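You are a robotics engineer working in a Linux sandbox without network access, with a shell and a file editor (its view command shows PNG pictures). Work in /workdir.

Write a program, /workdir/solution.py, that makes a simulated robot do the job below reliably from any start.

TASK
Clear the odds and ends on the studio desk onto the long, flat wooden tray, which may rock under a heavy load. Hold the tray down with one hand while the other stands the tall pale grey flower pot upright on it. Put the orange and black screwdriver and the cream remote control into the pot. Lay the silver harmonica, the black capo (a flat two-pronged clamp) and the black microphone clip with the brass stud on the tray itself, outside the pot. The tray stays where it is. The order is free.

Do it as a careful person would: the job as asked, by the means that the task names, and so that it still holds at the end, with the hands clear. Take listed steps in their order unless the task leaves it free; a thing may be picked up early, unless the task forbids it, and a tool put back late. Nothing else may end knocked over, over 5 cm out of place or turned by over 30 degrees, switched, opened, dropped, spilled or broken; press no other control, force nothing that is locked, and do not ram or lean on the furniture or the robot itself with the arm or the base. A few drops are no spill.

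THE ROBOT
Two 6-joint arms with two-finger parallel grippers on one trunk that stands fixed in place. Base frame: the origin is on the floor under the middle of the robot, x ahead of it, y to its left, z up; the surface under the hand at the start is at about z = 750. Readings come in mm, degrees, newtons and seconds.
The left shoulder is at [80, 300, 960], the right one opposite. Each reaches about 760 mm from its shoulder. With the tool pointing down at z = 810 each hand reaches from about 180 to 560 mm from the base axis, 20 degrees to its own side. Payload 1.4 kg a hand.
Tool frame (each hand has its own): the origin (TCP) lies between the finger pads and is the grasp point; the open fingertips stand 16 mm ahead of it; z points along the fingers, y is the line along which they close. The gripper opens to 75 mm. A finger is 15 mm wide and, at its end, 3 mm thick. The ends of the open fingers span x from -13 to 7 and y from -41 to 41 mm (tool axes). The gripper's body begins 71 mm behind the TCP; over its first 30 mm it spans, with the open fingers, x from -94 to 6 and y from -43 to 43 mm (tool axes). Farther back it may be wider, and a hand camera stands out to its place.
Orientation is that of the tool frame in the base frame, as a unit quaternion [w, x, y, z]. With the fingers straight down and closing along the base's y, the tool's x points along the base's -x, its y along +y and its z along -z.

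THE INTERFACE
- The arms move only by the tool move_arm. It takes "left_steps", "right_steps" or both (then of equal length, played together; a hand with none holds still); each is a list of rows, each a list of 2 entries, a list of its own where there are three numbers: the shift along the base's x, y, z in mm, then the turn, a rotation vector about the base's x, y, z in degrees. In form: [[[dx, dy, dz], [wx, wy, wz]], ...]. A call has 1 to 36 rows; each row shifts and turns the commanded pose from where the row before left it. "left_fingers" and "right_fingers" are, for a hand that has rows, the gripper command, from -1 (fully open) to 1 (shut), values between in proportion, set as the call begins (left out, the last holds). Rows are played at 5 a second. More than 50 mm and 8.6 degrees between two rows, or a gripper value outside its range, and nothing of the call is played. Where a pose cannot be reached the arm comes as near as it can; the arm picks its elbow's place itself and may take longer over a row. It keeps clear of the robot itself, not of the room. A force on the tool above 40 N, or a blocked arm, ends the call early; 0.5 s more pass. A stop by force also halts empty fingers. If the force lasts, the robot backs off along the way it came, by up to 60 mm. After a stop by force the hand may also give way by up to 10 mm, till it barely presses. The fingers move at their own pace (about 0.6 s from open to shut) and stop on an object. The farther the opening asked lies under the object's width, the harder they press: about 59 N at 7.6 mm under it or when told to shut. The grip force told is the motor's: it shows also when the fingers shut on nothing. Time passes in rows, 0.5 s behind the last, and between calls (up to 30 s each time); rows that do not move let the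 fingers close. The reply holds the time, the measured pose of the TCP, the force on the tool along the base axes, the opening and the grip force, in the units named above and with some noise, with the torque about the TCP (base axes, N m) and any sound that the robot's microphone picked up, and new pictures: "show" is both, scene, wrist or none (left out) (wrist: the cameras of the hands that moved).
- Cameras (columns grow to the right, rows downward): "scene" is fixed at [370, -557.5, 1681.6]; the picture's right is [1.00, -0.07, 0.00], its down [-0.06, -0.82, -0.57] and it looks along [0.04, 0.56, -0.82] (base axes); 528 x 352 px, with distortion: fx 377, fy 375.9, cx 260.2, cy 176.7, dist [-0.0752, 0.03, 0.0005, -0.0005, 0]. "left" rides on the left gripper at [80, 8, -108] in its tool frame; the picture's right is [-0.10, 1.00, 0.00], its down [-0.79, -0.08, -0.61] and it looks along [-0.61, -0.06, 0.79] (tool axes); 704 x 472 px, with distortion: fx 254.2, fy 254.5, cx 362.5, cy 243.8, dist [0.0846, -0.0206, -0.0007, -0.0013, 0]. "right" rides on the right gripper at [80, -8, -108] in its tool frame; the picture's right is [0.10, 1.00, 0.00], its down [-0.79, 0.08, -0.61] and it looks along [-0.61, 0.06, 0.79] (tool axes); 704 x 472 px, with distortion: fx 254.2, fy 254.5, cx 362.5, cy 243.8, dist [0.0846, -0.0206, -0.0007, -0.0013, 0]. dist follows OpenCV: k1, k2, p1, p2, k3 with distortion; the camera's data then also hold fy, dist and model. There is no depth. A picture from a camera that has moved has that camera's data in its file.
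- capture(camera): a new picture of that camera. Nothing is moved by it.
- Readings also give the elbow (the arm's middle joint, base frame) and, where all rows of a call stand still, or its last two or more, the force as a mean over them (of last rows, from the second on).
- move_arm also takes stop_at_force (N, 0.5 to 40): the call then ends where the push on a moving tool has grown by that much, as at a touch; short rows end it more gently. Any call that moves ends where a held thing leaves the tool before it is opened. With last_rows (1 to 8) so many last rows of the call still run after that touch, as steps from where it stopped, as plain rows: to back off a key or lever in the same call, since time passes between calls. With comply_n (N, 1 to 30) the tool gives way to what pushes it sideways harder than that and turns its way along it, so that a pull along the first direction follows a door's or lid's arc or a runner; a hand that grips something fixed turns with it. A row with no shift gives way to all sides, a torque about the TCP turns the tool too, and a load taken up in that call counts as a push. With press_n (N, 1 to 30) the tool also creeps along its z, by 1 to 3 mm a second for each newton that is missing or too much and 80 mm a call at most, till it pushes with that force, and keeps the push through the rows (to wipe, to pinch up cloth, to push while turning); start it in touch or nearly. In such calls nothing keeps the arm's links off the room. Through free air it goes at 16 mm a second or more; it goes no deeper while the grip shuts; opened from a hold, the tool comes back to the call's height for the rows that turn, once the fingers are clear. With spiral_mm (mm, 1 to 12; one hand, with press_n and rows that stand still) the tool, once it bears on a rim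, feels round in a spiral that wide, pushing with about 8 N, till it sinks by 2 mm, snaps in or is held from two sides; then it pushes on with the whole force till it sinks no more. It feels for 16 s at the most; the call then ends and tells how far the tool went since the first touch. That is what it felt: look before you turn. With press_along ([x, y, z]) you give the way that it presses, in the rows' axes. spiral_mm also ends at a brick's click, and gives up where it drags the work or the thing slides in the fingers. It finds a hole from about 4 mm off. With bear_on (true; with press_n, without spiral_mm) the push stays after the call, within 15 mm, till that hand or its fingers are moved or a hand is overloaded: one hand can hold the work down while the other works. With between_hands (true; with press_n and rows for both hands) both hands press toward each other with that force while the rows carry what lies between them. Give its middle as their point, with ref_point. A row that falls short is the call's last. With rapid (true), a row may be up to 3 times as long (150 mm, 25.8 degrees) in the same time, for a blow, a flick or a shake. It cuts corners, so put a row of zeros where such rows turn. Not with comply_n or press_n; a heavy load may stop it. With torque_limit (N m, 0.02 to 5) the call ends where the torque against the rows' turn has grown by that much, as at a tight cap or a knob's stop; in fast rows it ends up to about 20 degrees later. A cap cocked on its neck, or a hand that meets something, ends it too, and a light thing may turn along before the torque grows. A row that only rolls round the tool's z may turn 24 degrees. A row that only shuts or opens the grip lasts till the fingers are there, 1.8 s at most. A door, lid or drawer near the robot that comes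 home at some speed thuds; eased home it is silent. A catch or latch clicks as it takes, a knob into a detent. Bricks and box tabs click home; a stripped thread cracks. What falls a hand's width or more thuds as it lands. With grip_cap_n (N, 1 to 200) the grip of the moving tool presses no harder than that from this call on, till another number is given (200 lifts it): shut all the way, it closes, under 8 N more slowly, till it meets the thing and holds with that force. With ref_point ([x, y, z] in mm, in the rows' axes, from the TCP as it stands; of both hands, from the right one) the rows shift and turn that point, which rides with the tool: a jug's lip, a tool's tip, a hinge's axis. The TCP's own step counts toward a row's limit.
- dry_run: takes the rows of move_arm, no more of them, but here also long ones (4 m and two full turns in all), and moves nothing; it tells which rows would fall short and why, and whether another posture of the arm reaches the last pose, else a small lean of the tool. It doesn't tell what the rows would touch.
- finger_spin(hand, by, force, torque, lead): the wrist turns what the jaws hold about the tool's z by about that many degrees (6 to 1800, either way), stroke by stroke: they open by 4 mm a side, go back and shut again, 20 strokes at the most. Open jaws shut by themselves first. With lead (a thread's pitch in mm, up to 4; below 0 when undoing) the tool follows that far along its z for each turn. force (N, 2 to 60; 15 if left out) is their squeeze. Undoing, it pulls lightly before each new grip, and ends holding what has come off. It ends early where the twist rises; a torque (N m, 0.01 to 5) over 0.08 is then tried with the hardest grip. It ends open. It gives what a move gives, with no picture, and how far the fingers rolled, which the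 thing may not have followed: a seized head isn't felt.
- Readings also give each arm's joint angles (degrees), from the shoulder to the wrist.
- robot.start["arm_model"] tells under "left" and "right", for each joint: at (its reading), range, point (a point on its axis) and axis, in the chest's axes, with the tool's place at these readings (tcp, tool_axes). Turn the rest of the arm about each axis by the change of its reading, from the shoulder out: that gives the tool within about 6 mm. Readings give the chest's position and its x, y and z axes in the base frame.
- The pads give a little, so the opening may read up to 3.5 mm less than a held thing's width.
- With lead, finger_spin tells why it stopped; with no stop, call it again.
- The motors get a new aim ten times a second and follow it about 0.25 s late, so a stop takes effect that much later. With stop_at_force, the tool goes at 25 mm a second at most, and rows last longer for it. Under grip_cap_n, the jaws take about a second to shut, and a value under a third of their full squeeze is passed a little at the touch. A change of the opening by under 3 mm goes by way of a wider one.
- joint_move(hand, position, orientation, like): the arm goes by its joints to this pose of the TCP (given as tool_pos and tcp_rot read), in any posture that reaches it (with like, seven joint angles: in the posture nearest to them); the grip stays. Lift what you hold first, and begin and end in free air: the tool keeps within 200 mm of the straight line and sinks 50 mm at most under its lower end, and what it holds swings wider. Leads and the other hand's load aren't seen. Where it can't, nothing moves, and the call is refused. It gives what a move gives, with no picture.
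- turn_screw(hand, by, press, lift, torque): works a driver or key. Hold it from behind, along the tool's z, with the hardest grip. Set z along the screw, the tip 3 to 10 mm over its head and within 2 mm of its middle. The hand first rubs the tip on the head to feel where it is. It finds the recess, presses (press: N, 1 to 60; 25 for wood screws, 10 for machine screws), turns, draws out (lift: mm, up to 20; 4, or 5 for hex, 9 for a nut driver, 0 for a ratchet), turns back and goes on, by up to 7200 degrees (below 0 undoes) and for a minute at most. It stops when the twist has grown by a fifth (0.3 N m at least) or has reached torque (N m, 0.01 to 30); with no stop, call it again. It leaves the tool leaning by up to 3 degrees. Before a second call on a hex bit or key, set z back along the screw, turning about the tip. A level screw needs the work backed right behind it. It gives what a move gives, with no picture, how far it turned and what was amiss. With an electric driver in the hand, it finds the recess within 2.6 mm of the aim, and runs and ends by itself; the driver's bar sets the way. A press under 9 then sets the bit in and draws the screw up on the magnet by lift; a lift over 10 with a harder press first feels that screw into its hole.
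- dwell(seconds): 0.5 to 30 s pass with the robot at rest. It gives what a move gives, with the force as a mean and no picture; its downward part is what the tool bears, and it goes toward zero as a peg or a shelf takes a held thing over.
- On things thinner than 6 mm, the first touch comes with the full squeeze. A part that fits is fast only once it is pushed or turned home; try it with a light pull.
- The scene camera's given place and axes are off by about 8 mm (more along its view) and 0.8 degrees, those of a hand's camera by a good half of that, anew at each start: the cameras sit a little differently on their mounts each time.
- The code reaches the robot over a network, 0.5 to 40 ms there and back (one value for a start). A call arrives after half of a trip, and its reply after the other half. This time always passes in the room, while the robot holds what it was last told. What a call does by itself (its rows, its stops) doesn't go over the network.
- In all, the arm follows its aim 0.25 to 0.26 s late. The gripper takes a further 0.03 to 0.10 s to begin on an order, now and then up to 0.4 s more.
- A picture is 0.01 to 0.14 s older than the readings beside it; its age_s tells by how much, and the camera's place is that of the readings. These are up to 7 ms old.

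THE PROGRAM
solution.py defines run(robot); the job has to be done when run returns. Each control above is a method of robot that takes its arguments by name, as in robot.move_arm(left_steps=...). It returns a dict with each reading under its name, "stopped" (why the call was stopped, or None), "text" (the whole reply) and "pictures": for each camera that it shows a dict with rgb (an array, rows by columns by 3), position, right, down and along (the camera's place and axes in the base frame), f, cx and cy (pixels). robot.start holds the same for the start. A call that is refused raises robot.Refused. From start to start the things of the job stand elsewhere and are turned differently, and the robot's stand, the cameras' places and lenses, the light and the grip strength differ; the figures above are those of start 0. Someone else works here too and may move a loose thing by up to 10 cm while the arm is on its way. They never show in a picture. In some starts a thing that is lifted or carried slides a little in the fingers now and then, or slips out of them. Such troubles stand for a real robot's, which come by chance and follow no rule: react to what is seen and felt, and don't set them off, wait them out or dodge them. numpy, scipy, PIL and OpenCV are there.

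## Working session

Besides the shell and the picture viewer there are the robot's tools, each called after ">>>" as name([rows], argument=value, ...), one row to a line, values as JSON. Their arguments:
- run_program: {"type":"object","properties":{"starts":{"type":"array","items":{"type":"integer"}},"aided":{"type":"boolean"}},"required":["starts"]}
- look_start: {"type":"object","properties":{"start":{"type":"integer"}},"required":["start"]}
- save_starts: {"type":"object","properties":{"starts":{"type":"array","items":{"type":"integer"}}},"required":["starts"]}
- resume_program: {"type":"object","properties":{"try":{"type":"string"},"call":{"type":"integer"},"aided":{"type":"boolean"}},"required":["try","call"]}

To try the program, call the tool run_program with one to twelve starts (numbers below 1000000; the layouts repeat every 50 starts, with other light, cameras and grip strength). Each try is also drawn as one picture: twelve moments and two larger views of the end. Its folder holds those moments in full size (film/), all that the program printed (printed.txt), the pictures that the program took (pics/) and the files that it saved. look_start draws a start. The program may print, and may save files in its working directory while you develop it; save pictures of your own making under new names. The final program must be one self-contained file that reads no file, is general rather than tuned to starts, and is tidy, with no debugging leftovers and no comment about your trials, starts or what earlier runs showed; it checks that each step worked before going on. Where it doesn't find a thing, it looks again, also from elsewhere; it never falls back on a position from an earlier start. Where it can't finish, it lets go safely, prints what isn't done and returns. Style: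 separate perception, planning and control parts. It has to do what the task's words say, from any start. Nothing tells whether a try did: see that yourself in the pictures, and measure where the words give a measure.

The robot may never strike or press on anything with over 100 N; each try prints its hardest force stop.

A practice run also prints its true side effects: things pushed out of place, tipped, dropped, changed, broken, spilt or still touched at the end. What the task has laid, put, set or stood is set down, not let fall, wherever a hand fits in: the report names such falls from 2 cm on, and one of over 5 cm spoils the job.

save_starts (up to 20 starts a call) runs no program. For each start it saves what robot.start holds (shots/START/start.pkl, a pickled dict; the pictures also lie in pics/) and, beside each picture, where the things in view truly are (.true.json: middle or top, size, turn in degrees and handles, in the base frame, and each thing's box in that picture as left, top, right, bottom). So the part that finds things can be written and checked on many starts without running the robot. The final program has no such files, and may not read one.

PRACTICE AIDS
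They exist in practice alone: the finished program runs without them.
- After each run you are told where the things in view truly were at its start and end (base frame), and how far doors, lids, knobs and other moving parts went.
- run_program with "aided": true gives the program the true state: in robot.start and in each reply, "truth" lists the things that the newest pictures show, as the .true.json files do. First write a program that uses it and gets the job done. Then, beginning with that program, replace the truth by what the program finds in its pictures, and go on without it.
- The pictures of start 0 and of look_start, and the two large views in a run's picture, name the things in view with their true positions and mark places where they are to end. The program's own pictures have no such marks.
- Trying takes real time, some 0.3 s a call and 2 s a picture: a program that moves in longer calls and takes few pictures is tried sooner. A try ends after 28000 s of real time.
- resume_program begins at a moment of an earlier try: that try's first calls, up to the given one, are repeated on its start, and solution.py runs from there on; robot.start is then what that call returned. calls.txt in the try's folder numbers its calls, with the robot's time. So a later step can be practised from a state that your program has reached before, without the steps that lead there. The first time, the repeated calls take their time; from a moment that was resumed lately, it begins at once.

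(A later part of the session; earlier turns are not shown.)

>>> run_program(starts=[125,126,127,129,130,131,132,133,134,135,136,137])

```text
start 125: the program ran to its end; ended at 342 s after 104 calls; force stops 0; side effects: none; picture: runs/027_start125/film.png
truly, at the start (base frame, mm): capo middle [524.0, -98.0, 756.0], turned -90.0 degrees; keyboard tray middle [400.0, -60.0, 757.0], turned -90.0 degrees; flower pot middle [570.0, -220.0, 843.0], turned -90.0 degrees; cross screwdriver middle [530.0, 50.0, 765.0], turned -90.0 degrees; remote control middle [334.0, -376.0, 755.0], turned -15.0 degrees; harmonica middle [335.0, 219.0, 760.0], turned -90.0 degrees; microphone clip middle [406.0, 204.0, 765.0], turned 99.0 degrees; fourth a sharp mini keyboard key middle [398.0, 297.0, 773.0], turned to -0.0 degrees (shut 0.0, open 3.0); fourth g sharp mini keyboard key middle [399.0, 315.0, 773.0], turned to -0.0 degrees (shut 0.0, open 3.0); fourth f sharp mini keyboard key middle [400.0, 333.0, 773.0], turned to -0.0 degrees (shut 0.0, open 3.0); fourth b mini keyboard key middle [379.0, 288.0, 767.0], turned to -0.0 degrees (shut 0.0, open 3.0); fourth a mini keyboard key middle [376.0, 307.0, 767.0], turned to -0.0 degrees (shut 0.0, open 3.0); fifth c mini keyboard key middle [381.0, 270.0, 767.0], turned to -0.0 degrees (shut 0.0, open 3.0); fourth g mini keyboard key middle [376.0, 325.0, 767.0], turned to -0.0 degrees (shut 0.0, open 3.0); fourth f mini keyboard key middle [381.0, 344.0, 767.0], turned to -0.0 degrees (shut 0.0, open 3.0); stop key middle [421.0, -373.0, 779.0], slid to -0.0 (shut 0.0, open 3.0)
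truly, at the end (base frame, mm): capo middle [420.0, -22.0, 764.0], turned -1.0 degrees; keyboard tray middle [400.0, -60.0, 757.0], turned -90.0 degrees; flower pot middle [421.0, -169.0, 851.0], turned -77.0 degrees; cross screwdriver middle [413.0, -162.0, 859.0], turned -100.0 degrees; harmonica middle [409.0, 129.0, 768.0], turned 1.0 degrees; microphone clip middle [410.0, 66.0, 773.0], turned 87.0 degrees; fourth g mini keyboard key middle [376.0, 325.0, 767.0], turned to -0.0 degrees (shut 0.0, open 3.0); fourth a mini keyboard key middle [376.0, 307.0, 767.0], turned to -0.0 degrees (shut 0.0, open 3.0); fourth f mini keyboard key middle [381.0, 344.0, 767.0], turned to -0.0 degrees (shut 0.0, open 3.0); fourth e mini keyboard key middle [381.0, 359.0, 767.0], turned to -0.0 degrees (shut 0.0, open 3.0); fourth f sharp mini keyboard key middle [400.0, 333.0, 773.0], turned to -0.0 degrees (shut 0.0, open 3.0); fourth b mini keyboard key middle [379.0, 288.0, 767.0], turned to -0.0 degrees (shut 0.0, open 3.0); fourth g sharp mini keyboard key middle [399.0, 315.0, 773.0], turned to -0.0 degrees (shut 0.0, open 3.0); fourth d mini keyboard key middle [378.0, 379.0, 767.0], turned to -0.0 degrees (shut 0.0, open 3.0); fourth a sharp mini keyboard key middle [398.0, 297.0, 773.0], turned to -0.0 degrees (shut 0.0, open 3.0); fourth d sharp mini keyboard key middle [401.0, 369.0, 773.0], turned to -0.0 degrees (shut 0.0, open 3.0)
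truly, parts that move: fourth a sharp mini keyboard key turns from 0 (shut) to 3 (open) degrees: -0 at the start, -0 to -0 on the way, -0 at the end; fourth g sharp mini keyboard key turns from 0 (shut) to 3 (open) degrees: -0 at the start, -0 to -0 on the way, -0 at the end; fourth f sharp mini keyboard key turns from 0 (shut) to 3 (open) degrees: -0 at the start, -0 to -0 on the way, -0 at the end; fourth b mini keyboard key turns from 0 (shut) to 3 (open) degrees: -0 at the start, -0 to -0 on the way, -0 at the end; fourth a mini keyboard key turns from 0 (shut) to 3 (open) degrees: -0 at the start, -0 to -0 on the way, -0 at the end; fifth c mini keyboard key turns from 0 (shut) to 3 (open) degrees: -0 at the start, -0 to -0 on the way, -0 at the end; fourth g mini keyboard key turns from 0 (shut) to 3 (open) degrees: -0 at the start, -0 to -0 on the way, -0 at the end; fourth f mini keyboard key turns from 0 (shut) to 3 (open) degrees: -0 at the start, -0 to -0 on the way, -0 at the end
All is done.

start 126: the program ran to its end; ended at 341 s after 107 calls; force stops 0; side effects: none; picture: runs/027_start126/film.png
truly, at the start (base frame, mm): capo middle [574.0, -48.0, 756.0], turned -90.0 degrees; keyboard tray middle [450.0, -10.0, 757.0], turned -90.0 degrees; flower pot middle [614.0, -174.0, 843.0], turned 179.0 degrees; cross screwdriver middle [580.0, 100.0, 765.0], turned -90.0 degrees; remote control middle [385.0, -315.0, 755.0], turned 0.0 degrees; harmonica middle [403.0, 269.0, 760.0], turned -171.0 degrees; microphone clip middle [500.0, 252.0, 765.0], turned -90.0 degrees; stop key middle [471.0, -323.0, 779.0], slid to -0.0 (shut 0.0, open 3.0); fifth c mini keyboard key middle [431.0, 320.0, 767.0], turned to -0.0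 degrees (shut 0.0, open 3.0); fourth b mini keyboard key middle [429.0, 338.0, 767.0], turned to -0.0 degrees (shut 0.0, open 3.0); play key middle [471.0, -351.0, 779.0], slid to -0.0 (shut 0.0, open 3.0); fourth a sharp mini keyboard key middle [448.0, 347.0, 773.0], turned to -0.0 degrees (shut 0.0, open 3.0); fourth a mini keyboard key middle [426.0, 357.0, 767.0], turned to -0.0 degrees (shut 0.0, open 3.0); fourth g sharp mini keyboard key middle [449.0, 365.0, 773.0], turned to -0.0 degrees (shut 0.0, open 3.0); fourth g mini keyboard key middle [426.0, 375.0, 767.0], turned to -0.0 degrees (shut 0.0, open 3.0); record key middle [471.0, -379.0, 779.0], slid to -0.0 (shut 0.0, open 3.0)
truly, at the end (base frame, mm): capo middle [446.0, 45.0, 764.0], turned -91.0 degrees; keyboard tray middle [450.0, -10.0, 757.0], turned -90.0 degrees; flower pot middle [468.0, -109.0, 851.0], turned -170.0 degrees; cross screwdriver middle [460.0, -121.0, 862.0], turned 150.0 degrees; harmonica middle [447.0, 179.0, 771.0], turned 175.0 degrees; microphone clip middle [481.0, 118.0, 773.0], turned -86.0 degrees; fourth b mini keyboard key middle [429.0, 338.0, 767.0], turned to -0.0 degrees (shut 0.0, open 3.0); fourth a mini keyboard key middle [426.0, 357.0, 767.0], turned to -0.0 degrees (shut 0.0, open 3.0); fifth c mini keyboard key middle [431.0, 320.0, 767.0], turned to -0.0 degrees (shut 0.0, open 3.0); fourth g mini keyboard key middle [426.0, 375.0, 767.0], turned to -0.0 degrees (shut 0.0, open 3.0); fourth a sharp mini keyboard key middle [448.0, 347.0, 773.0], turned to -0.0 degrees (shut 0.0, open 3.0); fourth f mini keyboard key middle [431.0, 394.0, 767.0], turned to -0.0 degrees (shut 0.0, open 3.0); fourth g sharp mini keyboard key middle [449.0, 365.0, 773.0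], turned to -0.0 degrees (shut 0.0, open 3.0); fourth f sharp mini keyboard key middle [450.0, 383.0, 773.0], turned to -0.0 degrees (shut 0.0, open 3.0); fourth e mini keyboard key middle [431.0, 409.0, 767.0], turned to -0.0 degrees (shut 0.0, open 3.0); fourth d mini keyboard key middle [428.0, 429.0, 767.0], turned to -0.0 degrees (shut 0.0, open 3.0)
truly, parts that move: stop key slides from 0 (shut) to 3 (open) mm: -0 at the start, -0 to -0 on the way, -0 at the end; fifth c mini keyboard key turns from 0 (shut) to 3 (open) degrees: -0 at the start, -0 to -0 on the way, -0 at the end; fourth b mini keyboard key turns from 0 (shut) to 3 (open) degrees: -0 at the start, -0 to -0 on the way, -0 at the end; play key slides from 0 (shut) to 3 (open) mm: -0 at the start, -0 to -0 on the way, -0 at the end; fourth a sharp mini keyboard key turns from 0 (shut) to 3 (open) degrees: -0 at the start, -0 to -0 on the way, -0 at the end; fourth a mini keyboard key turns from 0 (shut) to 3 (open) degrees: -0 at the start, -0 to -0 on the way, -0 at the end; fourth g sharp mini keyboard key turns from 0 (shut) to 3 (open) degrees: -0 at the start, -0 to -0 on the way, -0 at the end; fourth g mini keyboard key turns from 0 (shut) to 3 (open) degrees: -0 at the start, -0 to -0 on the way, -0 at the end
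All is done.

start 127: the program ran to its end; ended at 337 s after 108 calls; force stops 0; side effects: none; picture: runs/027_start127/film.png
truly, at the start (base frame, mm): capo middle [574.0, -98.0, 756.0], turned -90.0 degrees; keyboard tray middle [450.0, -60.0, 757.0], turned -90.0 degrees; flower pot middle [620.0, -220.0, 843.0], turned -90.0 degrees; cross screwdriver middle [571.0, 62.0, 765.0], turned -84.0 degrees; remote control middle [386.0, -405.0, 755.0], turned 165.0 degrees; harmonica middle [404.0, 226.0, 760.0], turned -1.0 degrees; microphone clip middle [500.0, 202.0, 765.0], turned -90.0 degrees; fourth a mini keyboard key middle [426.0, 307.0, 767.0], turned to -0.0 degrees (shut 0.0, open 3.0); fourth b mini keyboard key middle [429.0, 288.0, 767.0], turned to -0.0 degrees (shut 0.0, open 3.0); fourth a sharp mini keyboard key middle [448.0, 297.0, 773.0], turned to -0.0 degrees (shut 0.0, open 3.0); fourth g mini keyboard key middle [426.0, 325.0, 767.0], turned to -0.0 degrees (shut 0.0, open 3.0); fourth g sharp mini keyboard key middle [449.0, 315.0, 773.0], turned to -0.0 degrees (shut 0.0, open 3.0); fifth c mini keyboard key middle [431.0, 270.0, 767.0], turned to -0.0 degrees (shut 0.0, open 3.0); fourth f sharp mini keyboard key middle [450.0, 333.0, 773.0], turned to -0.0 degrees (shut 0.0, open 3.0); fourth f mini keyboard key middle [431.0, 344.0, 767.0], turned to -0.0 degrees (shut 0.0, open 3.0); fourth e mini keyboard key middle [431.0, 359.0, 767.0], turned to -0.0 degrees (shut 0.0, open 3.0)
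truly, at the end (base frame, mm): capo middle [478.0, -24.0, 764.0], turned -90.0 degrees; keyboard tray middle [450.0, -60.0, 757.0], turned -90.0 degrees; flower pot middle [468.0, -171.0, 851.0], turned -83.0 degrees; cross screwdriver middle [456.0, -167.0, 860.0], turned -84.0 degrees; harmonica middle [458.0, 128.0, 768.0], turned -2.0 degrees; microphone clip middle [459.0, 58.0, 773.0], turned -105.0 degrees; fourth g mini keyboard key middle [426.0, 325.0, 767.0], turned to -0.0 degrees (shut 0.0, open 3.0); fourth a mini keyboard key middle [426.0, 307.0, 767.0], turned to -0.0 degrees (shut 0.0, open 3.0); fourth f mini keyboard key middle [431.0, 344.0, 767.0], turned to -0.0 degrees (shut 0.0, open 3.0); fourth b mini keyboard key middle [429.0, 288.0, 767.0], turned to -0.0 degrees (shut 0.0, open 3.0); fourth e mini keyboard key middle [431.0, 359.0, 767.0], turned to -0.0 degrees (shut 0.0, open 3.0); fourth d mini keyboard key middle [428.0, 379.0, 767.0], turned to -0.0 degrees (shut 0.0, open 3.0); fifth c mini keyboard key middle [431.0, 270.0, 767.0], turned to -0.0 degrees (shut 0.0, open 3.0); fourth g sharp mini keyboard key middle [449.0, 315.0, 773.0], turned to -0.0 degrees (shut 0.0, open 3.0); fourth f sharp mini keyboard key middle [450.0, 333.0, 773.0], turned to -0.0 degrees (shut 0.0, open 3.0); fourth a sharp mini keyboard key middle [448.0, 297.0, 773.0], turned to -0.0 degrees (shut 0.0, open 3.0)
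truly, parts that move: fourth a mini keyboard key turns from 0 (shut) to 3 (open) degrees: -0 at the start, -0 to -0 on the way, -0 at the end; fourth b mini keyboard key turns from 0 (shut) to 3 (open) degrees: -0 at the start, -0 to -0 on the way, -0 at the end; fourth a sharp mini keyboard key turns from 0 (shut) to 3 (open) degrees: -0 at the start, -0 to -0 on the way, -0 at the end; fourth g mini keyboard key turns from 0 (shut) to 3 (open) degrees: -0 at the start, -0 to -0 on the way, -0 at the end; fourth g sharp mini keyboard key turns from 0 (shut) to 3 (open) degrees: -0 at the start, -0 to -0 on the way, -0 at the end; fifth c mini keyboard key turns from 0 (shut) to 3 (open) degrees: -0 at the start, -0 to -0 on the way, -0 at the end; fourth f sharp mini keyboard key turns from 0 (shut) to 3 (open) degrees: -0 at the start, -0 to -0 on the way, -0 at the end; fourth f mini keyboard key turns from 0 (shut) to 3 (open) degrees: -0 at the start, -0 to -0 on the way, -0 at the end
All is done.

start 129: the program ran to its end; ended at 354 s after 107 calls; force stops 0; side effects: none; picture: runs/027_start129/film.png
truly, at the start (base frame, mm): capo middle [624.0, -48.0, 756.0], turned -90.0 degrees; keyboard tray middle [500.0, -10.0, 757.0], turned -90.0 degrees; flower pot middle [670.0, -170.0, 843.0], turned -90.0 degrees; cross screwdriver middle [630.0, 100.0, 765.0], turned -90.0 degrees; remote control middle [435.0, -315.0, 755.0], turned 0.0 degrees; harmonica middle [435.0, 269.0, 760.0], turned -90.0 degrees; microphone clip middle [657.0, 258.0, 765.0], turned -55.0 degrees; fifth c mini keyboard key middle [481.0, 320.0, 767.0], turned to -0.0 degrees (shut 0.0, open 3.0); fourth b mini keyboard key middle [479.0, 338.0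, 767.0], turned to -0.0 degrees (shut 0.0, open 3.0); fourth a mini keyboard key middle [476.0, 357.0, 767.0], turned to -0.0 degrees (shut 0.0, open 3.0); fourth a sharp mini keyboard key middle [498.0, 347.0, 773.0], turned to -0.0 degrees (shut 0.0, open 3.0); fourth g mini keyboard key middle [476.0, 375.0, 767.0], turned to -0.0 degrees (shut 0.0, open 3.0); fourth g sharp mini keyboard key middle [499.0, 365.0, 773.0], turned to -0.0 degrees (shut 0.0, open 3.0); stop key middle [521.0, -323.0, 779.0], slid to -0.0 (shut 0.0, open 3.0); play key middle [521.0, -351.0, 779.0], slid to -0.0 (shut 0.0, open 3.0); fourth f mini keyboard key middle [481.0, 394.0, 767.0], turned to -0.0 degrees (shut 0.0, open 3.0)
truly, at the end (base frame, mm): capo middle [517.0, 21.0, 764.0], turned -90.0 degrees; keyboard tray middle [500.0, -10.0, 757.0], turned -90.0 degrees; flower pot middle [517.0, -121.0, 851.0], turned -72.0 degrees; cross screwdriver middle [484.0, -122.0, 894.0], turned -14.0 degrees; harmonica middle [506.0, 179.0, 768.0], turned 3.0 degrees; microphone clip middle [515.0, 104.0, 773.0], turned -47.0 degrees; fourth a mini keyboard key middle [476.0, 357.0, 767.0], turned to -0.0 degrees (shut 0.0, open 3.0); fourth b mini keyboard key middle [479.0, 338.0, 767.0], turned to -0.0 degrees (shut 0.0, open 3.0); fifth c mini keyboard key middle [481.0, 320.0, 767.0], turned to -0.0 degrees (shut 0.0, open 3.0); fourth g mini keyboard key middle [476.0, 375.0, 767.0], turned to -0.0 degrees (shut 0.0, open 3.0); fourth f mini keyboard key middle [481.0, 394.0, 767.0], turned to -0.0 degrees (shut 0.0, open 3.0); fourth a sharp mini keyboard key middle [498.0, 347.0, 773.0], turned to -0.0 degrees (shut 0.0, open 3.0); fourth g sharp mini keyboard key middle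 [499.0, 365.0, 773.0], turned to -0.0 degrees (shut 0.0, open 3.0); fourth e mini keyboard key middle [481.0, 409.0, 767.0], turned to -0.0 degrees (shut 0.0, open 3.0); fourth f sharp mini keyboard key middle [500.0, 383.0, 773.0], turned to -0.0 degrees (shut 0.0, open 3.0); second a piano key middle [356.0, 321.0, 668.0], turned to -0.0 degrees (shut 0.0, open 4.0)
truly, parts that move: fifth c mini keyboard key turns from 0 (shut) to 3 (open) degrees: -0 at the start, -0 to -0 on the way, -0 at the end; fourth b mini keyboard key turns from 0 (shut) to 3 (open) degrees: -0 at the start, -0 to -0 on the way, -0 at the end; fourth a mini keyboard key turns from 0 (shut) to 3 (open) degrees: -0 at the start, -0 to -0 on the way, -0 at the end; fourth a sharp mini keyboard key turns from 0 (shut) to 3 (open) degrees: -0 at the start, -0 to -0 on the way, -0 at the end; fourth g mini keyboard key turns from 0 (shut) to 3 (open) degrees: -0 at the start, -0 to -0 on the way, -0 at the end; fourth g sharp mini keyboard key turns from 0 (shut) to 3 (open) degrees: -0 at the start, -0 to -0 on the way, -0 at the end; stop key slides from 0 (shut) to 3 (open) mm: -0 at the start, -0 to -0 on the way, -0 at the end; play key slides from 0 (shut) to 3 (open) mm: -0 at the start, -0 to -0 on the way, -0 at the end
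All is done.

start 130: the program ran to its end; ended at 331 s after 105 calls; force stops 0; side effects: none; picture: runs/027_start130/film.png
truly, at the start (base frame, mm): capo middle [574.0, -48.0, 756.0], turned -90.0 degrees; keyboard tray middle [450.0, -10.0, 757.0], turned -90.0 degrees; flower pot middle [620.0, -170.0, 843.0], turned -90.0 degrees; cross screwdriver middle [580.0, 100.0, 765.0], turned -90.0 degrees; remote control middle [382.0, -299.0, 755.0], turned -175.0 degrees; harmonica middle [385.0, 269.0, 760.0], turned -90.0 degrees; microphone clip middle [500.0, 252.0, 765.0], turned -90.0 degrees; fifth c mini keyboard key middle [431.0, 320.0, 767.0], turned to -0.0 degrees (shut 0.0, open 3.0); fourth b mini keyboard key middle [429.0, 338.0, 767.0], turned to -0.0 degrees (shut 0.0, open 3.0); stop key middle [471.0, -323.0, 779.0], slid to -0.0 (shut 0.0, open 3.0); fourth a sharp mini keyboard key middle [448.0, 347.0, 773.0], turned to -0.0 degrees (shut 0.0, open 3.0); fourth a mini keyboard key middle [426.0, 357.0, 767.0], turned to -0.0 degrees (shut 0.0, open 3.0); play key middle [471.0, -351.0, 779.0], slid to -0.0 (shut 0.0, open 3.0); fourth g sharp mini keyboard key middle [449.0, 365.0, 773.0], turned to -0.0 degrees (shut 0.0, open 3.0); fourth g mini keyboard key middle [426.0, 375.0, 767.0], turned to -0.0 degrees (shut 0.0, open 3.0); fourth f sharp mini keyboard key middle [450.0, 383.0, 773.0], turned to -0.0 degrees (shut 0.0, open 3.0)
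truly, at the end (base frame, mm): capo middle [451.0, 45.0, 764.0], turned -91.0 degrees; keyboard tray middle [450.0, -10.0, 757.0], turned -90.0 degrees; flower pot middle [462.0, -126.0, 851.0], turned -81.0 degrees; cross screwdriver middle [447.0, -119.0, 851.0], turned -89.0 degrees; harmonica middle [459.0, 181.0, 768.0], turned -1.0 degrees; microphone clip middle [458.0, 122.0, 773.0], turned -91.0 degrees; fourth b mini keyboard key middle [429.0, 338.0, 767.0], turned to -0.0 degrees (shut 0.0, open 3.0); fourth a mini keyboard key middle [426.0, 357.0, 767.0], turned to -0.0 degrees (shut 0.0, open 3.0); fifth c mini keyboard key middle [431.0, 320.0, 767.0], turned to -0.0 degrees (shut 0.0, open 3.0); fourth g mini keyboard key middle [426.0, 375.0, 767.0], turned to -0.0 degrees (shut 0.0, open 3.0); fourth a sharp mini keyboard key middle [448.0, 347.0, 773.0], turned to -0.0 degrees (shut 0.0, open 3.0); fourth f mini keyboard key middle [431.0, 394.0, 767.0], turned to -0.0 degrees (shut 0.0, open 3.0); fourth g sharp mini keyboard key middle [449.0, 365.0, 773.0], turned to -0.0 degrees (shut 0.0, open 3.0); fourth f sharp mini keyboard key middle [450.0, 383.0, 773.0], turned to -0.0 degrees (shut 0.0, open 3.0); fourth e mini keyboard key middle [431.0, 409.0, 767.0], turned to -0.0 degrees (shut 0.0, open 3.0); fourth d mini keyboard key middle [428.0, 429.0, 767.0], turned to -0.0 degrees (shut 0.0, open 3.0)
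truly, parts that move: fifth c mini keyboard key turns from 0 (shut) to 3 (open) degrees: -0 at the start, -0 to -0 on the way, -0 at the end; fourth b mini keyboard key turns from 0 (shut) to 3 (open) degrees: -0 at the start, -0 to -0 on the way, -0 at the end; stop key slides from 0 (shut) to 3 (open) mm: -0 at the start, -0 to -0 on the way, -0 at the end; fourth a sharp mini keyboard key turns from 0 (shut) to 3 (open) degrees: -0 at the start, -0 to -0 on the way, -0 at the end; fourth a mini keyboard key turns from 0 (shut) to 3 (open) degrees: -0 at the start, -0 to -0 on the way, -0 at the end; play key slides from 0 (shut) to 3 (open) mm: -0 at the start, -0 to -0 on the way, -0 at the end; fourth g sharp mini keyboard key turns from 0 (shut) to 3 (open) degrees: -0 at the start, -0 to -0 on the way, -0 at the end; fourth g mini keyboard key turns from 0 (shut) to 3 (open) degrees: -0 at the start, -0 to -0 on the way, -0 at the end
All is done.

start 131: the program ran to its end; ended at 640 s after 170 calls; force stops 0; side effects: none; picture: runs/027_start131/film.png
truly, at the start (base frame, mm): capo middle [574.0, 2.0, 756.0], turned -90.0 degrees; keyboard tray middle [450.0, 40.0, 757.0], turned -90.0 degrees; flower pot middle [620.0, -120.0, 843.0], turned -90.0 degrees; cross screwdriver middle [580.0, 150.0, 765.0], turned -90.0 degrees; remote control middle [378.0, -300.0, 755.0], turned -11.0 degrees; harmonica middle [385.0, 319.0, 760.0], turned -90.0 degrees; microphone clip middle [446.0, 306.0, 765.0], turned -95.0 degrees; play key middle [471.0, -301.0, 779.0], slid to -0.0 (shut 0.0, open 3.0); stop key middle [471.0, -273.0, 779.0], slid to -0.0 (shut 0.0, open 3.0); record key middle [471.0, -329.0, 779.0], slid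 to -0.0 (shut 0.0, open 3.0); fifth c mini keyboard key middle [431.0, 370.0, 767.0], turned to -0.0 degrees (shut 0.0, open 3.0); fourth b mini keyboard key middle [429.0, 388.0, 767.0], turned to -0.0 degrees (shut 0.0, open 3.0); fourth a sharp mini keyboard key middle [448.0, 397.0, 773.0], turned to -0.0 degrees (shut 0.0, open 3.0); fourth a mini keyboard key middle [426.0, 407.0, 767.0], turned to -0.0 degrees (shut 0.0, open 3.0); arm key middle [522.0, -301.0, 779.0], slid to -0.0 (shut 0.0, open 3.0); solo key middle [522.0, -273.0, 779.0], slid to -0.0 (shut 0.0, open 3.0)
truly, at the end (base frame, mm): capo middle [463.0, 84.0, 764.0], turned -90.0 degrees; keyboard tray middle [450.0, 40.0, 757.0], turned -90.0 degrees; flower pot middle [462.0, -64.0, 851.0], turned -76.0 degrees; cross screwdriver middle [427.0, -68.0, 893.0], turned -1.0 degrees; remote control middle [464.0, -64.0, 792.0], turned -88.0 degrees; harmonica middle [461.0, 229.0, 768.0], turned 1.0 degrees; microphone clip middle [455.0, 161.0, 773.0], turned -98.0 degrees; fifth c mini keyboard key middle [431.0, 370.0, 767.0], turned to -0.0 degrees (shut 0.0, open 3.0); fourth b mini keyboard key middle [429.0, 388.0, 767.0], turned to -0.0 degrees (shut 0.0, open 3.0); fourth a mini keyboard key middle [426.0, 407.0, 767.0], turned to -0.0 degrees (shut 0.0, open 3.0); fourth a sharp mini keyboard key middle [448.0, 397.0, 773.0], turned to -0.0 degrees (shut 0.0, open 3.0); fourth g mini keyboard key middle [426.0, 425.0, 767.0], turned to -0.0 degrees (shut 0.0, open 3.0); fourth g sharp mini keyboard key middle [449.0, 415.0, 773.0], turned to -0.0 degrees (shut 0.0, open 3.0); fourth f mini keyboard key middle [431.0, 444.0, 767.0], turned to -0.0 degrees (shut 0.0, open 3.0);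 fourth f sharp mini keyboard key middle [450.0, 433.0, 773.0], turned to -0.0 degrees (shut 0.0, open 3.0); fourth e mini keyboard key middle [431.0, 459.0, 767.0], turned to -0.0 degrees (shut 0.0, open 3.0)
truly, parts that move: play key slides from 0 (shut) to 3 (open) mm: -0 at the start, -0 to -0 on the way, -0 at the end; stop key slides from 0 (shut) to 3 (open) mm: -0 at the start, -0 to -0 on the way, -0 at the end; record key slides from 0 (shut) to 3 (open) mm: -0 at the start, -0 to -0 on the way, -0 at the end; fifth c mini keyboard key turns from 0 (shut) to 3 (open) degrees: -0 at the start, -0 to -0 on the way, -0 at the end; fourth b mini keyboard key turns from 0 (shut) to 3 (open) degrees: -0 at the start, -0 to -0 on the way, -0 at the end; fourth a sharp mini keyboard key turns from 0 (shut) to 3 (open) degrees: -0 at the start, -0 to -0 on the way, -0 at the end; fourth a mini keyboard key turns from 0 (shut) to 3 (open) degrees: -0 at the start, -0 to -0 on the way, -0 at the end; arm key slides from 0 (shut) to 3 (open) mm: -0 at the start, -0 to -0 on the way, -0 at the end
Setback: the screwdriver is nowhere to be seen
Setback: the screwdriver is nowhere to be seen
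Setback: the screwdriver is nowhere to be seen
Not done: screwdriver

start 132: the program ran to its end; ended at 482 s after 146 calls; force stops 0; side effects: none; picture: runs/027_start132/film.png
truly, at the start (base frame, mm): capo middle [574.0, -98.0, 756.0], turned -90.0 degrees; keyboard tray middle [450.0, -60.0, 757.0], turned -90.0 degrees; flower pot middle [620.0, -220.0, 843.0], turned -90.0 degrees; cross screwdriver middle [580.0, 50.0, 765.0], turned -90.0 degrees; remote control middle [376.0, -356.0, 755.0], turned -169.0 degrees; harmonica middle [401.0, 206.0, 760.0], turned -13.0 degrees; microphone clip middle [563.0, 212.0, 765.0], turned 62.0 degrees; fourth a mini keyboard key middle [426.0, 307.0, 767.0], turned to -0.0 degrees (shut 0.0, open 3.0); fourth b mini keyboard key middle [429.0, 288.0, 767.0], turned to -0.0 degrees (shut 0.0, open 3.0); fourth a sharp mini keyboard key middle [448.0, 297.0, 773.0], turned to -0.0 degrees (shut 0.0, open 3.0); fourth g mini keyboard key middle [426.0, 325.0, 767.0], turned to -0.0 degrees (shut 0.0, open 3.0); fourth g sharp mini keyboard key middle [449.0, 315.0, 773.0], turned to -0.0 degrees (shut 0.0, open 3.0); fifth c mini keyboard key middle [431.0, 270.0, 767.0], turned to -0.0 degrees (shut 0.0, open 3.0); fourth f sharp mini keyboard key middle [450.0, 333.0, 773.0], turned to -0.0 degrees (shut 0.0, open 3.0); fourth f mini keyboard key middle [431.0, 344.0, 767.0], turned to -0.0 degrees (shut 0.0, open 3.0); fourth e mini keyboard key middle [431.0, 359.0, 767.0], turned to -0.0 degrees (shut 0.0, open 3.0)
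truly, at the end (base frame, mm): capo middle [458.0, -30.0, 764.0], turned 3.0 degrees; keyboard tray middle [450.0, -61.0, 757.0], turned -90.0 degrees; flower pot middle [464.0, -174.0, 851.0], turned -82.0 degrees; cross screwdriver middle [479.0, -163.0, 851.0], turned -71.0 degrees; harmonica middle [455.0, 129.0, 768.0], turned 3.0 degrees; microphone clip middle [460.0, 54.0, 773.0], turned 74.0 degrees; fourth g mini keyboard key middle [426.0, 325.0, 767.0], turned to -0.0 degrees (shut 0.0, open 3.0); fourth a mini keyboard key middle [426.0, 307.0, 767.0], turned to -0.0 degrees (shut 0.0, open 3.0); fourth f mini keyboard key middle [431.0, 344.0, 767.0], turned to -0.0 degrees (shut 0.0, open 3.0); fourth b mini keyboard key middle [429.0, 288.0, 767.0], turned to -0.0 degrees (shut 0.0, open 3.0); fourth e mini keyboard key middle [431.0, 359.0, 767.0], turned to -0.0 degrees (shut 0.0, open 3.0); fourth d mini keyboard key middle [428.0, 379.0, 767.0], turned to -0.0 degrees (shut 0.0, open 3.0); fifth c mini keyboard key middle [431.0, 270.0, 767.0], turned to -0.0 degrees (shut 0.0, open 3.0); fourth g sharp mini keyboard key middle [449.0, 315.0, 773.0], turned to -0.0 degrees (shut 0.0, open 3.0); fourth f sharp mini keyboard key middle [450.0, 333.0, 773.0], turned to -0.0 degrees (shut 0.0, open 3.0); fourth a sharp mini keyboard key middle [448.0, 297.0, 773.0], turned to -0.0 degrees (shut 0.0, open 3.0)
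truly, parts that move: fourth a mini keyboard key turns from 0 (shut) to 3 (open) degrees: -0 at the start, -0 to -0 on the way, -0 at the end; fourth b mini keyboard key turns from 0 (shut) to 3 (open) degrees: -0 at the start, -0 to -0 on the way, -0 at the end; fourth a sharp mini keyboard key turns from 0 (shut) to 3 (open) degrees: -0 at the start, -0 to -0 on the way, -0 at the end; fourth g mini keyboard key turns from 0 (shut) to 3 (open) degrees: -0 at the start, -0 to -0 on the way, -0 at the end; fourth g sharp mini keyboard key turns from 0 (shut) to 3 (open) degrees: -0 at the start, -0 to -0 on the way, -0 at the end; fifth c mini keyboard key turns from 0 (shut) to 3 (open) degrees: -0 at the start, -0 to -0 on the way, -0 at the end; fourth f sharp mini keyboard key turns from 0 (shut) to 3 (open) degrees: -0 at the start, -0 to -0 on the way, -0 at the end; fourth f mini keyboard key turns from 0 (shut) to 3 (open) degrees: -0 at the start, -0 to -0 on the way, -0 at the end
Setback: the fingers met something on the way down to the capo
Setback: stopped in row 12 (left hand): the held thing left the tool; the commanded pose is now the measured one
Setback: stopped in row 9 (right hand): the held thing left the tool; the commanded pose is now the measured one
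All is done.

start 133: the program ran to its end; ended at 364 s after 107 calls; force stops 0; side effects: none; picture: runs/027_start133/film.png
truly, at the start (base frame, mm): capo middle [574.0, -48.0, 756.0], turned -90.0 degrees; keyboard tray middle [450.0, -10.0, 757.0], turned -90.0 degrees; flower pot middle [620.0, -170.0, 843.0], turned -90.0 degrees; cross screwdriver middle [571.0, 118.0, 765.0], turned 97.0 degrees; remote control middle [384.0, -342.0, 755.0], turned -173.0 degrees; harmonica middle [385.0, 269.0, 760.0], turned -90.0 degrees; microphone clip middle [479.0, 261.0, 765.0], turned 174.0 degrees; fifth c mini keyboard key middle [431.0, 320.0, 767.0], turned to -0.0 degrees (shut 0.0, open 3.0); fourth b mini keyboard key middle [429.0, 338.0, 767.0], turned to -0.0 degrees (shut 0.0, open 3.0); stop key middle [471.0, -323.0, 779.0], slid to -0.0 (shut 0.0, open 3.0); fourth a sharp mini keyboard key middle [448.0, 347.0, 773.0], turned to -0.0 degrees (shut 0.0, open 3.0); fourth a mini keyboard key middle [426.0, 357.0, 767.0], turned to -0.0 degrees (shut 0.0, open 3.0); play key middle [471.0, -351.0, 779.0], slid to -0.0 (shut 0.0, open 3.0); fourth g sharp mini keyboard key middle [449.0, 365.0, 773.0], turned to -0.0 degrees (shut 0.0, open 3.0); fourth g mini keyboard key middle [426.0, 375.0, 767.0], turned to -0.0 degrees (shut 0.0, open 3.0); fourth f sharp mini keyboard key middle [450.0, 383.0, 773.0], turned to -0.0 degrees (shut 0.0, open 3.0)
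truly, at the end (base frame, mm): capo middle [478.0, 42.0, 764.0], turned -91.0 degrees; keyboard tray middle [450.0, -10.0, 757.0], turned -90.0 degrees; flower pot middle [467.0, -121.0, 851.0], turned -81.0 degrees; cross screwdriver middle [462.0, -107.0, 855.0], turned -148.0 degrees; harmonica middle [462.0, 181.0, 768.0], turned 1.0 degrees; microphone clip middle [445.0, 123.0, 773.0], turned 178.0 degrees; fourth b mini keyboard key middle [429.0, 338.0, 767.0], turned to -0.0 degrees (shut 0.0, open 3.0); fourth a mini keyboard key middle [426.0, 357.0, 767.0], turned to -0.0 degrees (shut 0.0, open 3.0); fifth c mini keyboard key middle [431.0, 320.0, 767.0], turned to -0.0 degrees (shut 0.0, open 3.0); fourth g mini keyboard key middle [426.0, 375.0, 767.0], turned to -0.0 degrees (shut 0.0, open 3.0); fourth a sharp mini keyboard key middle [448.0, 347.0, 773.0], turned to -0.0 degrees (shut 0.0, open 3.0); fourth f mini keyboard key middle [431.0, 394.0, 767.0], turned to -0.0 degrees (shut 0.0, open 3.0); fourth g sharp mini keyboard key middle [449.0, 365.0, 773.0], turned to -0.0 degrees (shut 0.0, open 3.0); fourth f sharp mini keyboard key middle [450.0, 383.0, 773.0], turned to -0.0 degrees (shut 0.0, open 3.0); fourth e mini keyboard key middle [431.0, 409.0, 767.0], turned to -0.0 degrees (shut 0.0, open 3.0); fourth d mini keyboard key middle [428.0, 429.0, 767.0], turned to -0.0 degrees (shut 0.0, open 3.0)
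truly, parts that move: fifth c mini keyboard key turns from 0 (shut) to 3 (open) degrees: -0 at the start, -0 to -0 on the way, -0 at the end; fourth b mini keyboard key turns from 0 (shut) to 3 (open) degrees: -0 at the start, -0 to -0 on the way, -0 at the end; stop key slides from 0 (shut) to 3 (open) mm: -0 at the start, -0 to -0 on the way, -0 at the end; fourth a sharp mini keyboard key turns from 0 (shut) to 3 (open) degrees: -0 at the start, -0 to -0 on the way, -0 at the end; fourth a mini keyboard key turns from 0 (shut) to 3 (open) degrees: -0 at the start, -0 to -0 on the way, -0 at the end; play key slides from 0 (shut) to 3 (open) mm: -0 at the start, -0 to -0 on the way, -0 at the end; fourth g sharp mini keyboard key turns from 0 (shut) to 3 (open) degrees: -0 at the start, -0 to -0 on the way, -0 at the end; fourth g mini keyboard key turns from 0 (shut) to 3 (open) degrees: -0 at the start, -0 to -0 on the way, -0 at the end
All is done.

start 134: the program ran to its end; ended at 334 s after 104 calls; force stops 0; side effects: none; picture: runs/027_start134/film.png
truly, at the start (base frame, mm): capo middle [524.0, -48.0, 756.0], turned -90.0 degrees; keyboard tray middle [400.0, -10.0, 757.0], turned -90.0 degrees; flower pot middle [570.0, -170.0, 843.0], turned -90.0 degrees; cross screwdriver middle [533.0, 127.0, 765.0], turned 93.0 degrees; remote control middle [331.0, -305.0, 755.0], turned -168.0 degrees; harmonica middle [354.0, 251.0, 760.0], turned 10.0 degrees; microphone clip middle [450.0, 252.0, 765.0], turned -90.0 degrees; stop key middle [421.0, -323.0, 779.0], slid to -0.0 (shut 0.0, open 3.0); play key middle [421.0, -351.0, 779.0], slid to -0.0 (shut 0.0, open 3.0); fifth c mini keyboard key middle [381.0, 320.0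, 767.0], turned to -0.0 degrees (shut 0.0, open 3.0); fourth a sharp mini keyboard key middle [398.0, 347.0, 773.0], turned to -0.0 degrees (shut 0.0, open 3.0); fourth b mini keyboard key middle [379.0, 338.0, 767.0], turned to -0.0 degrees (shut 0.0, open 3.0); fourth g sharp mini keyboard key middle [399.0, 365.0, 773.0], turned to -0.0 degrees (shut 0.0, open 3.0); fourth a mini keyboard key middle [376.0, 357.0, 767.0], turned to -0.0 degrees (shut 0.0, open 3.0); solo key middle [472.0, -323.0, 779.0], slid to -0.0 (shut 0.0, open 3.0); record key middle [421.0, -379.0, 779.0], slid to -0.0 (shut 0.0, open 3.0)
truly, at the end (base frame, mm): capo middle [425.0, 40.0, 764.0], turned -90.0 degrees; keyboard tray middle [401.0, -10.0, 757.0], turned -90.0 degrees; flower pot middle [419.0, -117.0, 851.0], turned -74.0 degrees; cross screwdriver middle [424.0, -97.0, 856.0], turned -30.0 degrees; harmonica middle [404.0, 182.0, 768.0], turned -5.0 degrees; microphone clip middle [411.0, 122.0, 773.0], turned -91.0 degrees; fourth b mini keyboard key middle [379.0, 338.0, 767.0], turned to -0.0 degrees (shut 0.0, open 3.0); fifth c mini keyboard key middle [381.0, 320.0, 767.0], turned to -0.0 degrees (shut 0.0, open 3.0); fourth a mini keyboard key middle [376.0, 357.0, 767.0], turned to -0.0 degrees (shut 0.0, open 3.0); fourth a sharp mini keyboard key middle [398.0, 347.0, 773.0], turned to -0.0 degrees (shut 0.0, open 3.0); fourth g mini keyboard key middle [376.0, 375.0, 767.0], turned to -0.0 degrees (shut 0.0, open 3.0); fourth g sharp mini keyboard key middle [399.0, 365.0, 773.0], turned to -0.0 degrees (shut 0.0, open 3.0); fourth f mini keyboard key middle [381.0, 394.0, 767.0], turned to -0.0 degrees (shut 0.0, open 3.0); fourth f sharp mini keyboard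 key middle [400.0, 383.0, 773.0], turned to -0.0 degrees (shut 0.0, open 3.0); fourth e mini keyboard key middle [381.0, 409.0, 767.0], turned to -0.0 degrees (shut 0.0, open 3.0); fourth d mini keyboard key middle [378.0, 429.0, 767.0], turned to -0.0 degrees (shut 0.0, open 3.0)
truly, parts that move: stop key slides from 0 (shut) to 3 (open) mm: -0 at the start, -0 to -0 on the way, -0 at the end; play key slides from 0 (shut) to 3 (open) mm: -0 at the start, -0 to -0 on the way, -0 at the end; fifth c mini keyboard key turns from 0 (shut) to 3 (open) degrees: -0 at the start, -0 to -0 on the way, -0 at the end; fourth a sharp mini keyboard key turns from 0 (shut) to 3 (open) degrees: -0 at the start, -0 to -0 on the way, -0 at the end; fourth b mini keyboard key turns from 0 (shut) to 3 (open) degrees: -0 at the start, -0 to -0 on the way, -0 at the end; fourth g sharp mini keyboard key turns from 0 (shut) to 3 (open) degrees: -0 at the start, -0 to -0 on the way, -0 at the end; fourth a mini keyboard key turns from 0 (shut) to 3 (open) degrees: -0 at the start, -0 to -0 on the way, -0 at the end; solo key slides from 0 (shut) to 3 (open) mm: -0 at the start, -0 to -0 on the way, -0 at the end
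All is done.

start 135: the program ran to its end; ended at 329 s after 106 calls; force stops 0; side effects: none; picture: runs/027_start135/film.png
truly, at the start (base frame, mm): capo middle [524.0, -48.0, 756.0], turned -90.0 degrees; keyboard tray middle [400.0, -10.0, 757.0], turned -90.0 degrees; flower pot middle [570.0, -170.0, 843.0], turned -90.0 degrees; cross screwdriver middle [527.0, 132.0, 765.0], turned -84.0 degrees; remote control middle [339.0, -375.0, 755.0], turned 163.0 degrees; harmonica middle [335.0, 269.0, 760.0], turned -90.0 degrees; microphone clip middle [450.0, 252.0, 765.0], turned -90.0 degrees; stop key middle [421.0, -323.0, 779.0], slid to -0.0 (shut 0.0, open 3.0); play key middle [421.0, -351.0, 779.0], slid to -0.0 (shut 0.0, open 3.0); fifth c mini keyboard key middle [381.0, 320.0, 767.0], turned to -0.0 degrees (shut 0.0, open 3.0); fourth a sharp mini keyboard key middle [398.0, 347.0, 773.0], turned to -0.0 degrees (shut 0.0, open 3.0); fourth b mini keyboard key middle [379.0, 338.0, 767.0], turned to -0.0 degrees (shut 0.0, open 3.0); fourth g sharp mini keyboard key middle [399.0, 365.0, 773.0], turned to -0.0 degrees (shut 0.0, open 3.0); solo key middle [472.0, -323.0, 779.0], slid to -0.0 (shut 0.0, open 3.0); fourth a mini keyboard key middle [376.0, 357.0, 767.0], turned to -0.0 degrees (shut 0.0, open 3.0); record key middle [421.0, -379.0, 779.0], slid to -0.0 (shut 0.0, open 3.0)
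truly, at the end (base frame, mm): capo middle [403.0, 37.0, 764.0], turned -90.0 degrees; keyboard tray middle [400.0, -10.0, 757.0], turned -90.0 degrees; flower pot middle [415.0, -112.0, 851.0], turned -76.0 degrees; cross screwdriver middle [412.0, -107.0, 859.0], turned -28.0 degrees; remote control middle [412.0, -112.0, 792.0], turned -130.0 degrees; harmonica middle [407.0, 182.0, 768.0], turned 4.0 degrees; microphone clip middle [409.0, 112.0, 773.0], turned -105.0 degrees; fourth b mini keyboard key middle [379.0, 338.0, 767.0], turned to -0.0 degrees (shut 0.0, open 3.0); fifth c mini keyboard key middle [381.0, 320.0, 767.0], turned to -0.0 degrees (shut 0.0, open 3.0); fourth a mini keyboard key middle [376.0, 357.0, 767.0], turned to -0.0 degrees (shut 0.0, open 3.0); fourth g mini keyboard key middle [377.0, 375.0, 767.0], turned to -0.0 degrees (shut 0.0, open 3.0); fourth a sharp mini keyboard key middle [399.0, 347.0, 773.0], turned to -0.0 degrees (shut 0.0, open 3.0); fourth g sharp mini keyboard key middle [399.0, 365.0, 773.0], turned to -0.0 degrees (shut 0.0, open 3.0); fourth f mini keyboard key middle [381.0, 394.0, 767.0], turned to -0.0 degrees (shut 0.0, open 3.0); fourth f sharp mini keyboard key middle [400.0, 383.0, 773.0], turned to -0.0 degrees (shut 0.0, open 3.0); fourth e mini keyboard key middle [381.0, 409.0, 767.0], turned to -0.0 degrees (shut 0.0, open 3.0)
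truly, parts that move: stop key slides from 0 (shut) to 3 (open) mm: -0 at the start, -0 to -0 on the way, -0 at the end; play key slides from 0 (shut) to 3 (open) mm: -0 at the start, -0 to -0 on the way, -0 at the end; fifth c mini keyboard key turns from 0 (shut) to 3 (open) degrees: -0 at the start, -0 to -0 on the way, -0 at the end; fourth a sharp mini keyboard key turns from 0 (shut) to 3 (open) degrees: -0 at the start, -0 to -0 on the way, -0 at the end; fourth b mini keyboard key turns from 0 (shut) to 3 (open) degrees: -0 at the start, -0 to -0 on the way, -0 at the end; fourth g sharp mini keyboard key turns from 0 (shut) to 3 (open) degrees: -0 at the start, -0 to -0 on the way, -0 at the end; solo key slides from 0 (shut) to 3 (open) mm: -0 at the start, -0 to -0 on the way, -0 at the end; fourth a mini keyboard key turns from 0 (shut) to 3 (open) degrees: -0 at the start, -0 to -0 on the way, -0 at the end
All is done.

start 136: the program ran to its end; ended at 369 s after 116 calls; force stops 0; side effects: none; picture: runs/027_start136/film.png
truly, at the start (base frame, mm): capo middle [624.0, -98.0, 756.0], turned -90.0 degrees; keyboard tray middle [500.0, -60.0, 757.0], turned -90.0 degrees; flower pot middle [670.0, -220.0, 843.0], turned -90.0 degrees; cross screwdriver middle [630.0, 50.0, 765.0], turned -90.0 degrees; remote control middle [435.0, -365.0, 755.0], turned 0.0 degrees; harmonica middle [435.0, 219.0, 760.0], turned -90.0 degrees; microphone clip middle [640.0, 212.0, 765.0], turned 169.0 degrees; fourth a mini keyboard key middle [476.0, 307.0, 767.0], turned to -0.0 degrees (shut 0.0, open 3.0); fourth b mini keyboard key middle [479.0, 288.0, 767.0], turned to -0.0 degrees (shut 0.0, open 3.0); fourth g mini keyboard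 key middle [476.0, 325.0, 767.0], turned to -0.0 degrees (shut 0.0, open 3.0); fifth c mini keyboard key middle [481.0, 270.0, 767.0], turned to -0.0 degrees (shut 0.0, open 3.0); fourth f mini keyboard key middle [481.0, 344.0, 767.0], turned to -0.0 degrees (shut 0.0, open 3.0); fourth a sharp mini keyboard key middle [498.0, 297.0, 773.0], turned to -0.0 degrees (shut 0.0, open 3.0); fourth g sharp mini keyboard key middle [499.0, 315.0, 773.0], turned to -0.0 degrees (shut 0.0, open 3.0); fourth f sharp mini keyboard key middle [500.0, 333.0, 773.0], turned to -0.0 degrees (shut 0.0, open 3.0); fourth e mini keyboard key middle [481.0, 359.0, 767.0], turned to -0.0 degrees (shut 0.0, open 3.0)
truly, at the end (base frame, mm): capo middle [513.0, -21.0, 764.0], turned -89.0 degrees; keyboard tray middle [501.0, -60.0, 757.0], turned -90.0 degrees; flower pot middle [521.0, -166.0, 851.0], turned -83.0 degrees; cross screwdriver middle [511.0, -163.0, 851.0], turned -67.0 degrees; harmonica middle [504.0, 131.0, 768.0], turned 2.0 degrees; microphone clip middle [528.0, 54.0, 773.0], turned -172.0 degrees; fourth g mini keyboard key middle [476.0, 325.0, 767.0], turned to -0.0 degrees (shut 0.0, open 3.0); fourth a mini keyboard key middle [476.0, 307.0, 767.0], turned to -0.0 degrees (shut 0.0, open 3.0); fourth f mini keyboard key middle [481.0, 344.0, 767.0], turned to -0.0 degrees (shut 0.0, open 3.0); fourth e mini keyboard key middle [481.0, 359.0, 767.0], turned to -0.0 degrees (shut 0.0, open 3.0); fourth b mini keyboard key middle [479.0, 288.0, 767.0], turned to -0.0 degrees (shut 0.0, open 3.0); fourth d mini keyboard key middle [478.0, 379.0, 767.0], turned to -0.0 degrees (shut 0.0, open 3.0); fifth c mini keyboard key middle [481.0, 270.0, 767.0], turned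 to -0.0 degrees (shut 0.0, open 3.0); fourth c mini keyboard key middle [482.0, 398.0, 767.0], turned to -0.0 degrees (shut 0.0, open 3.0); fourth g sharp mini keyboard key middle [499.0, 315.0, 773.0], turned to -0.0 degrees (shut 0.0, open 3.0); fourth f sharp mini keyboard key middle [500.0, 333.0, 773.0], turned to -0.0 degrees (shut 0.0, open 3.0)
truly, parts that move: fourth a mini keyboard key turns from 0 (shut) to 3 (open) degrees: -0 at the start, -0 to -0 on the way, -0 at the end; fourth b mini keyboard key turns from 0 (shut) to 3 (open) degrees: -0 at the start, -0 to -0 on the way, -0 at the end; fourth g mini keyboard key turns from 0 (shut) to 3 (open) degrees: -0 at the start, -0 to -0 on the way, -0 at the end; fifth c mini keyboard key turns from 0 (shut) to 3 (open) degrees: -0 at the start, -0 to -0 on the way, -0 at the end; fourth f mini keyboard key turns from 0 (shut) to 3 (open) degrees: -0 at the start, -0 to -0 on the way, -0 at the end; fourth a sharp mini keyboard key turns from 0 (shut) to 3 (open) degrees: -0 at the start, -0 to -0 on the way, -0 at the end; fourth g sharp mini keyboard key turns from 0 (shut) to 3 (open) degrees: -0 at the start, -0 to -0 on the way, -0 at the end; fourth f sharp mini keyboard key turns from 0 (shut) to 3 (open) degrees: -0 at the start, -0 to -0 on the way, -0 at the end
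Setback: stopped in row 9 (right hand): the held thing left the tool; the commanded pose is now the measured one
All is done.

start 137: the program ran to its end; ended at 425 s after 130 calls; force stops 0; side effects: none; picture: runs/027_start137/film.png
truly, at the start (base frame, mm): capo middle [574.0, -48.0, 756.0], turned -90.0 degrees; keyboard tray middle [450.0, -10.0, 757.0], turned -90.0 degrees; flower pot middle [620.0, -170.0, 843.0], turned -90.0 degrees; cross screwdriver middle [575.0, 130.0, 765.0], turned 93.0 degrees; remote control middle [385.0, -315.0, 755.0], turned 0.0 degrees; harmonica middle [390.0, 263.0, 760.0], turned -173.0 degrees; microphone clip middle [500.0, 252.0, 765.0], turned -90.0 degrees; fifth c mini keyboard key middle [431.0, 320.0, 767.0], turned to -0.0 degrees (shut 0.0, open 3.0); stop key middle [471.0, -323.0, 779.0], slid to -0.0 (shut 0.0, open 3.0); fourth b mini keyboard key middle [429.0, 338.0, 767.0], turned to -0.0 degrees (shut 0.0, open 3.0); fourth a sharp mini keyboard key middle [448.0, 347.0, 773.0], turned to -0.0 degrees (shut 0.0, open 3.0); play key middle [471.0, -351.0, 779.0], slid to -0.0 (shut 0.0, open 3.0); fourth a mini keyboard key middle [426.0, 357.0, 767.0], turned to -0.0 degrees (shut 0.0, open 3.0); fourth g sharp mini keyboard key middle [449.0, 365.0, 773.0], turned to -0.0 degrees (shut 0.0, open 3.0); fourth g mini keyboard key middle [426.0, 375.0, 767.0], turned to -0.0 degrees (shut 0.0, open 3.0); record key middle [471.0, -379.0, 779.0], slid to -0.0 (shut 0.0, open 3.0)
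truly, at the end (base frame, mm): capo middle [476.0, 37.0, 764.0], turned -91.0 degrees; keyboard tray middle [450.0, -10.0, 757.0], turned -90.0 degrees; flower pot middle [467.0, -114.0, 851.0], turned -83.0 degrees; cross screwdriver middle [473.0, -107.0, 852.0], turned -177.0 degrees; harmonica middle [463.0, 179.0, 768.0], turned -176.0 degrees; microphone clip middle [447.0, 111.0, 773.0], turned -95.0 degrees; fourth b mini keyboard key middle [429.0, 338.0, 767.0], turned to -0.0 degrees (shut 0.0, open 3.0); fourth a mini keyboard key middle [426.0, 357.0, 767.0], turned to -0.0 degrees (shut 0.0, open 3.0); fifth c mini keyboard key middle [431.0, 320.0, 767.0], turned to -0.0 degrees (shut 0.0, open 3.0); fourth g mini keyboard key middle [426.0, 375.0, 767.0], turned to -0.0 degrees (shut 0.0, open 3.0); fourth a sharp mini keyboard key middle [448.0, 347.0, 773.0], turned to -0.0 degrees (shut 0.0, open 3.0); fourth f mini keyboard key middle [431.0, 394.0, 767.0], turned to -0.0 degrees (shut 0.0, open 3.0); fourth g sharp mini keyboard key middle [449.0, 365.0, 773.0], turned to -0.0 degrees (shut 0.0, open 3.0); fourth f sharp mini keyboard key middle [450.0, 383.0, 773.0], turned to -0.0 degrees (shut 0.0, open 3.0); fourth e mini keyboard key middle [431.0, 409.0, 767.0], turned to -0.0 degrees (shut 0.0, open 3.0); fourth d mini keyboard key middle [428.0, 429.0, 767.0], turned to -0.0 degrees (shut 0.0, open 3.0)
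truly, parts that move: fifth c mini keyboard key turns from 0 (shut) to 3 (open) degrees: -0 at the start, -0 to -0 on the way, -0 at the end; stop key slides from 0 (shut) to 3 (open) mm: -0 at the start, -0 to -0 on the way, -0 at the end; fourth b mini keyboard key turns from 0 (shut) to 3 (open) degrees: -0 at the start, -0 to -0 on the way, -0 at the end; fourth a sharp mini keyboard key turns from 0 (shut) to 3 (open) degrees: -0 at the start, -0 to -0 on the way, -0 at the end; play key slides from 0 (shut) to 3 (open) mm: -0 at the start, -0 to -0 on the way, -0 at the end; fourth a mini keyboard key turns from 0 (shut) to 3 (open) degrees: -0 at the start, -0 to -0 on the way, -0 at the end; fourth g sharp mini keyboard key turns from 0 (shut) to 3 (open) degrees: -0 at the start, -0 to -0 on the way, -0 at the end; fourth g mini keyboard key turns from 0 (shut) to 3 (open) degrees: -0 at the start, -0 to -0 on the way, -0 at the end
Setback: stopped in row 7 (left hand): the held thing left the tool; the commanded pose is now the measured one
Setback: the fingers did not shut on the remote
All is done.
```

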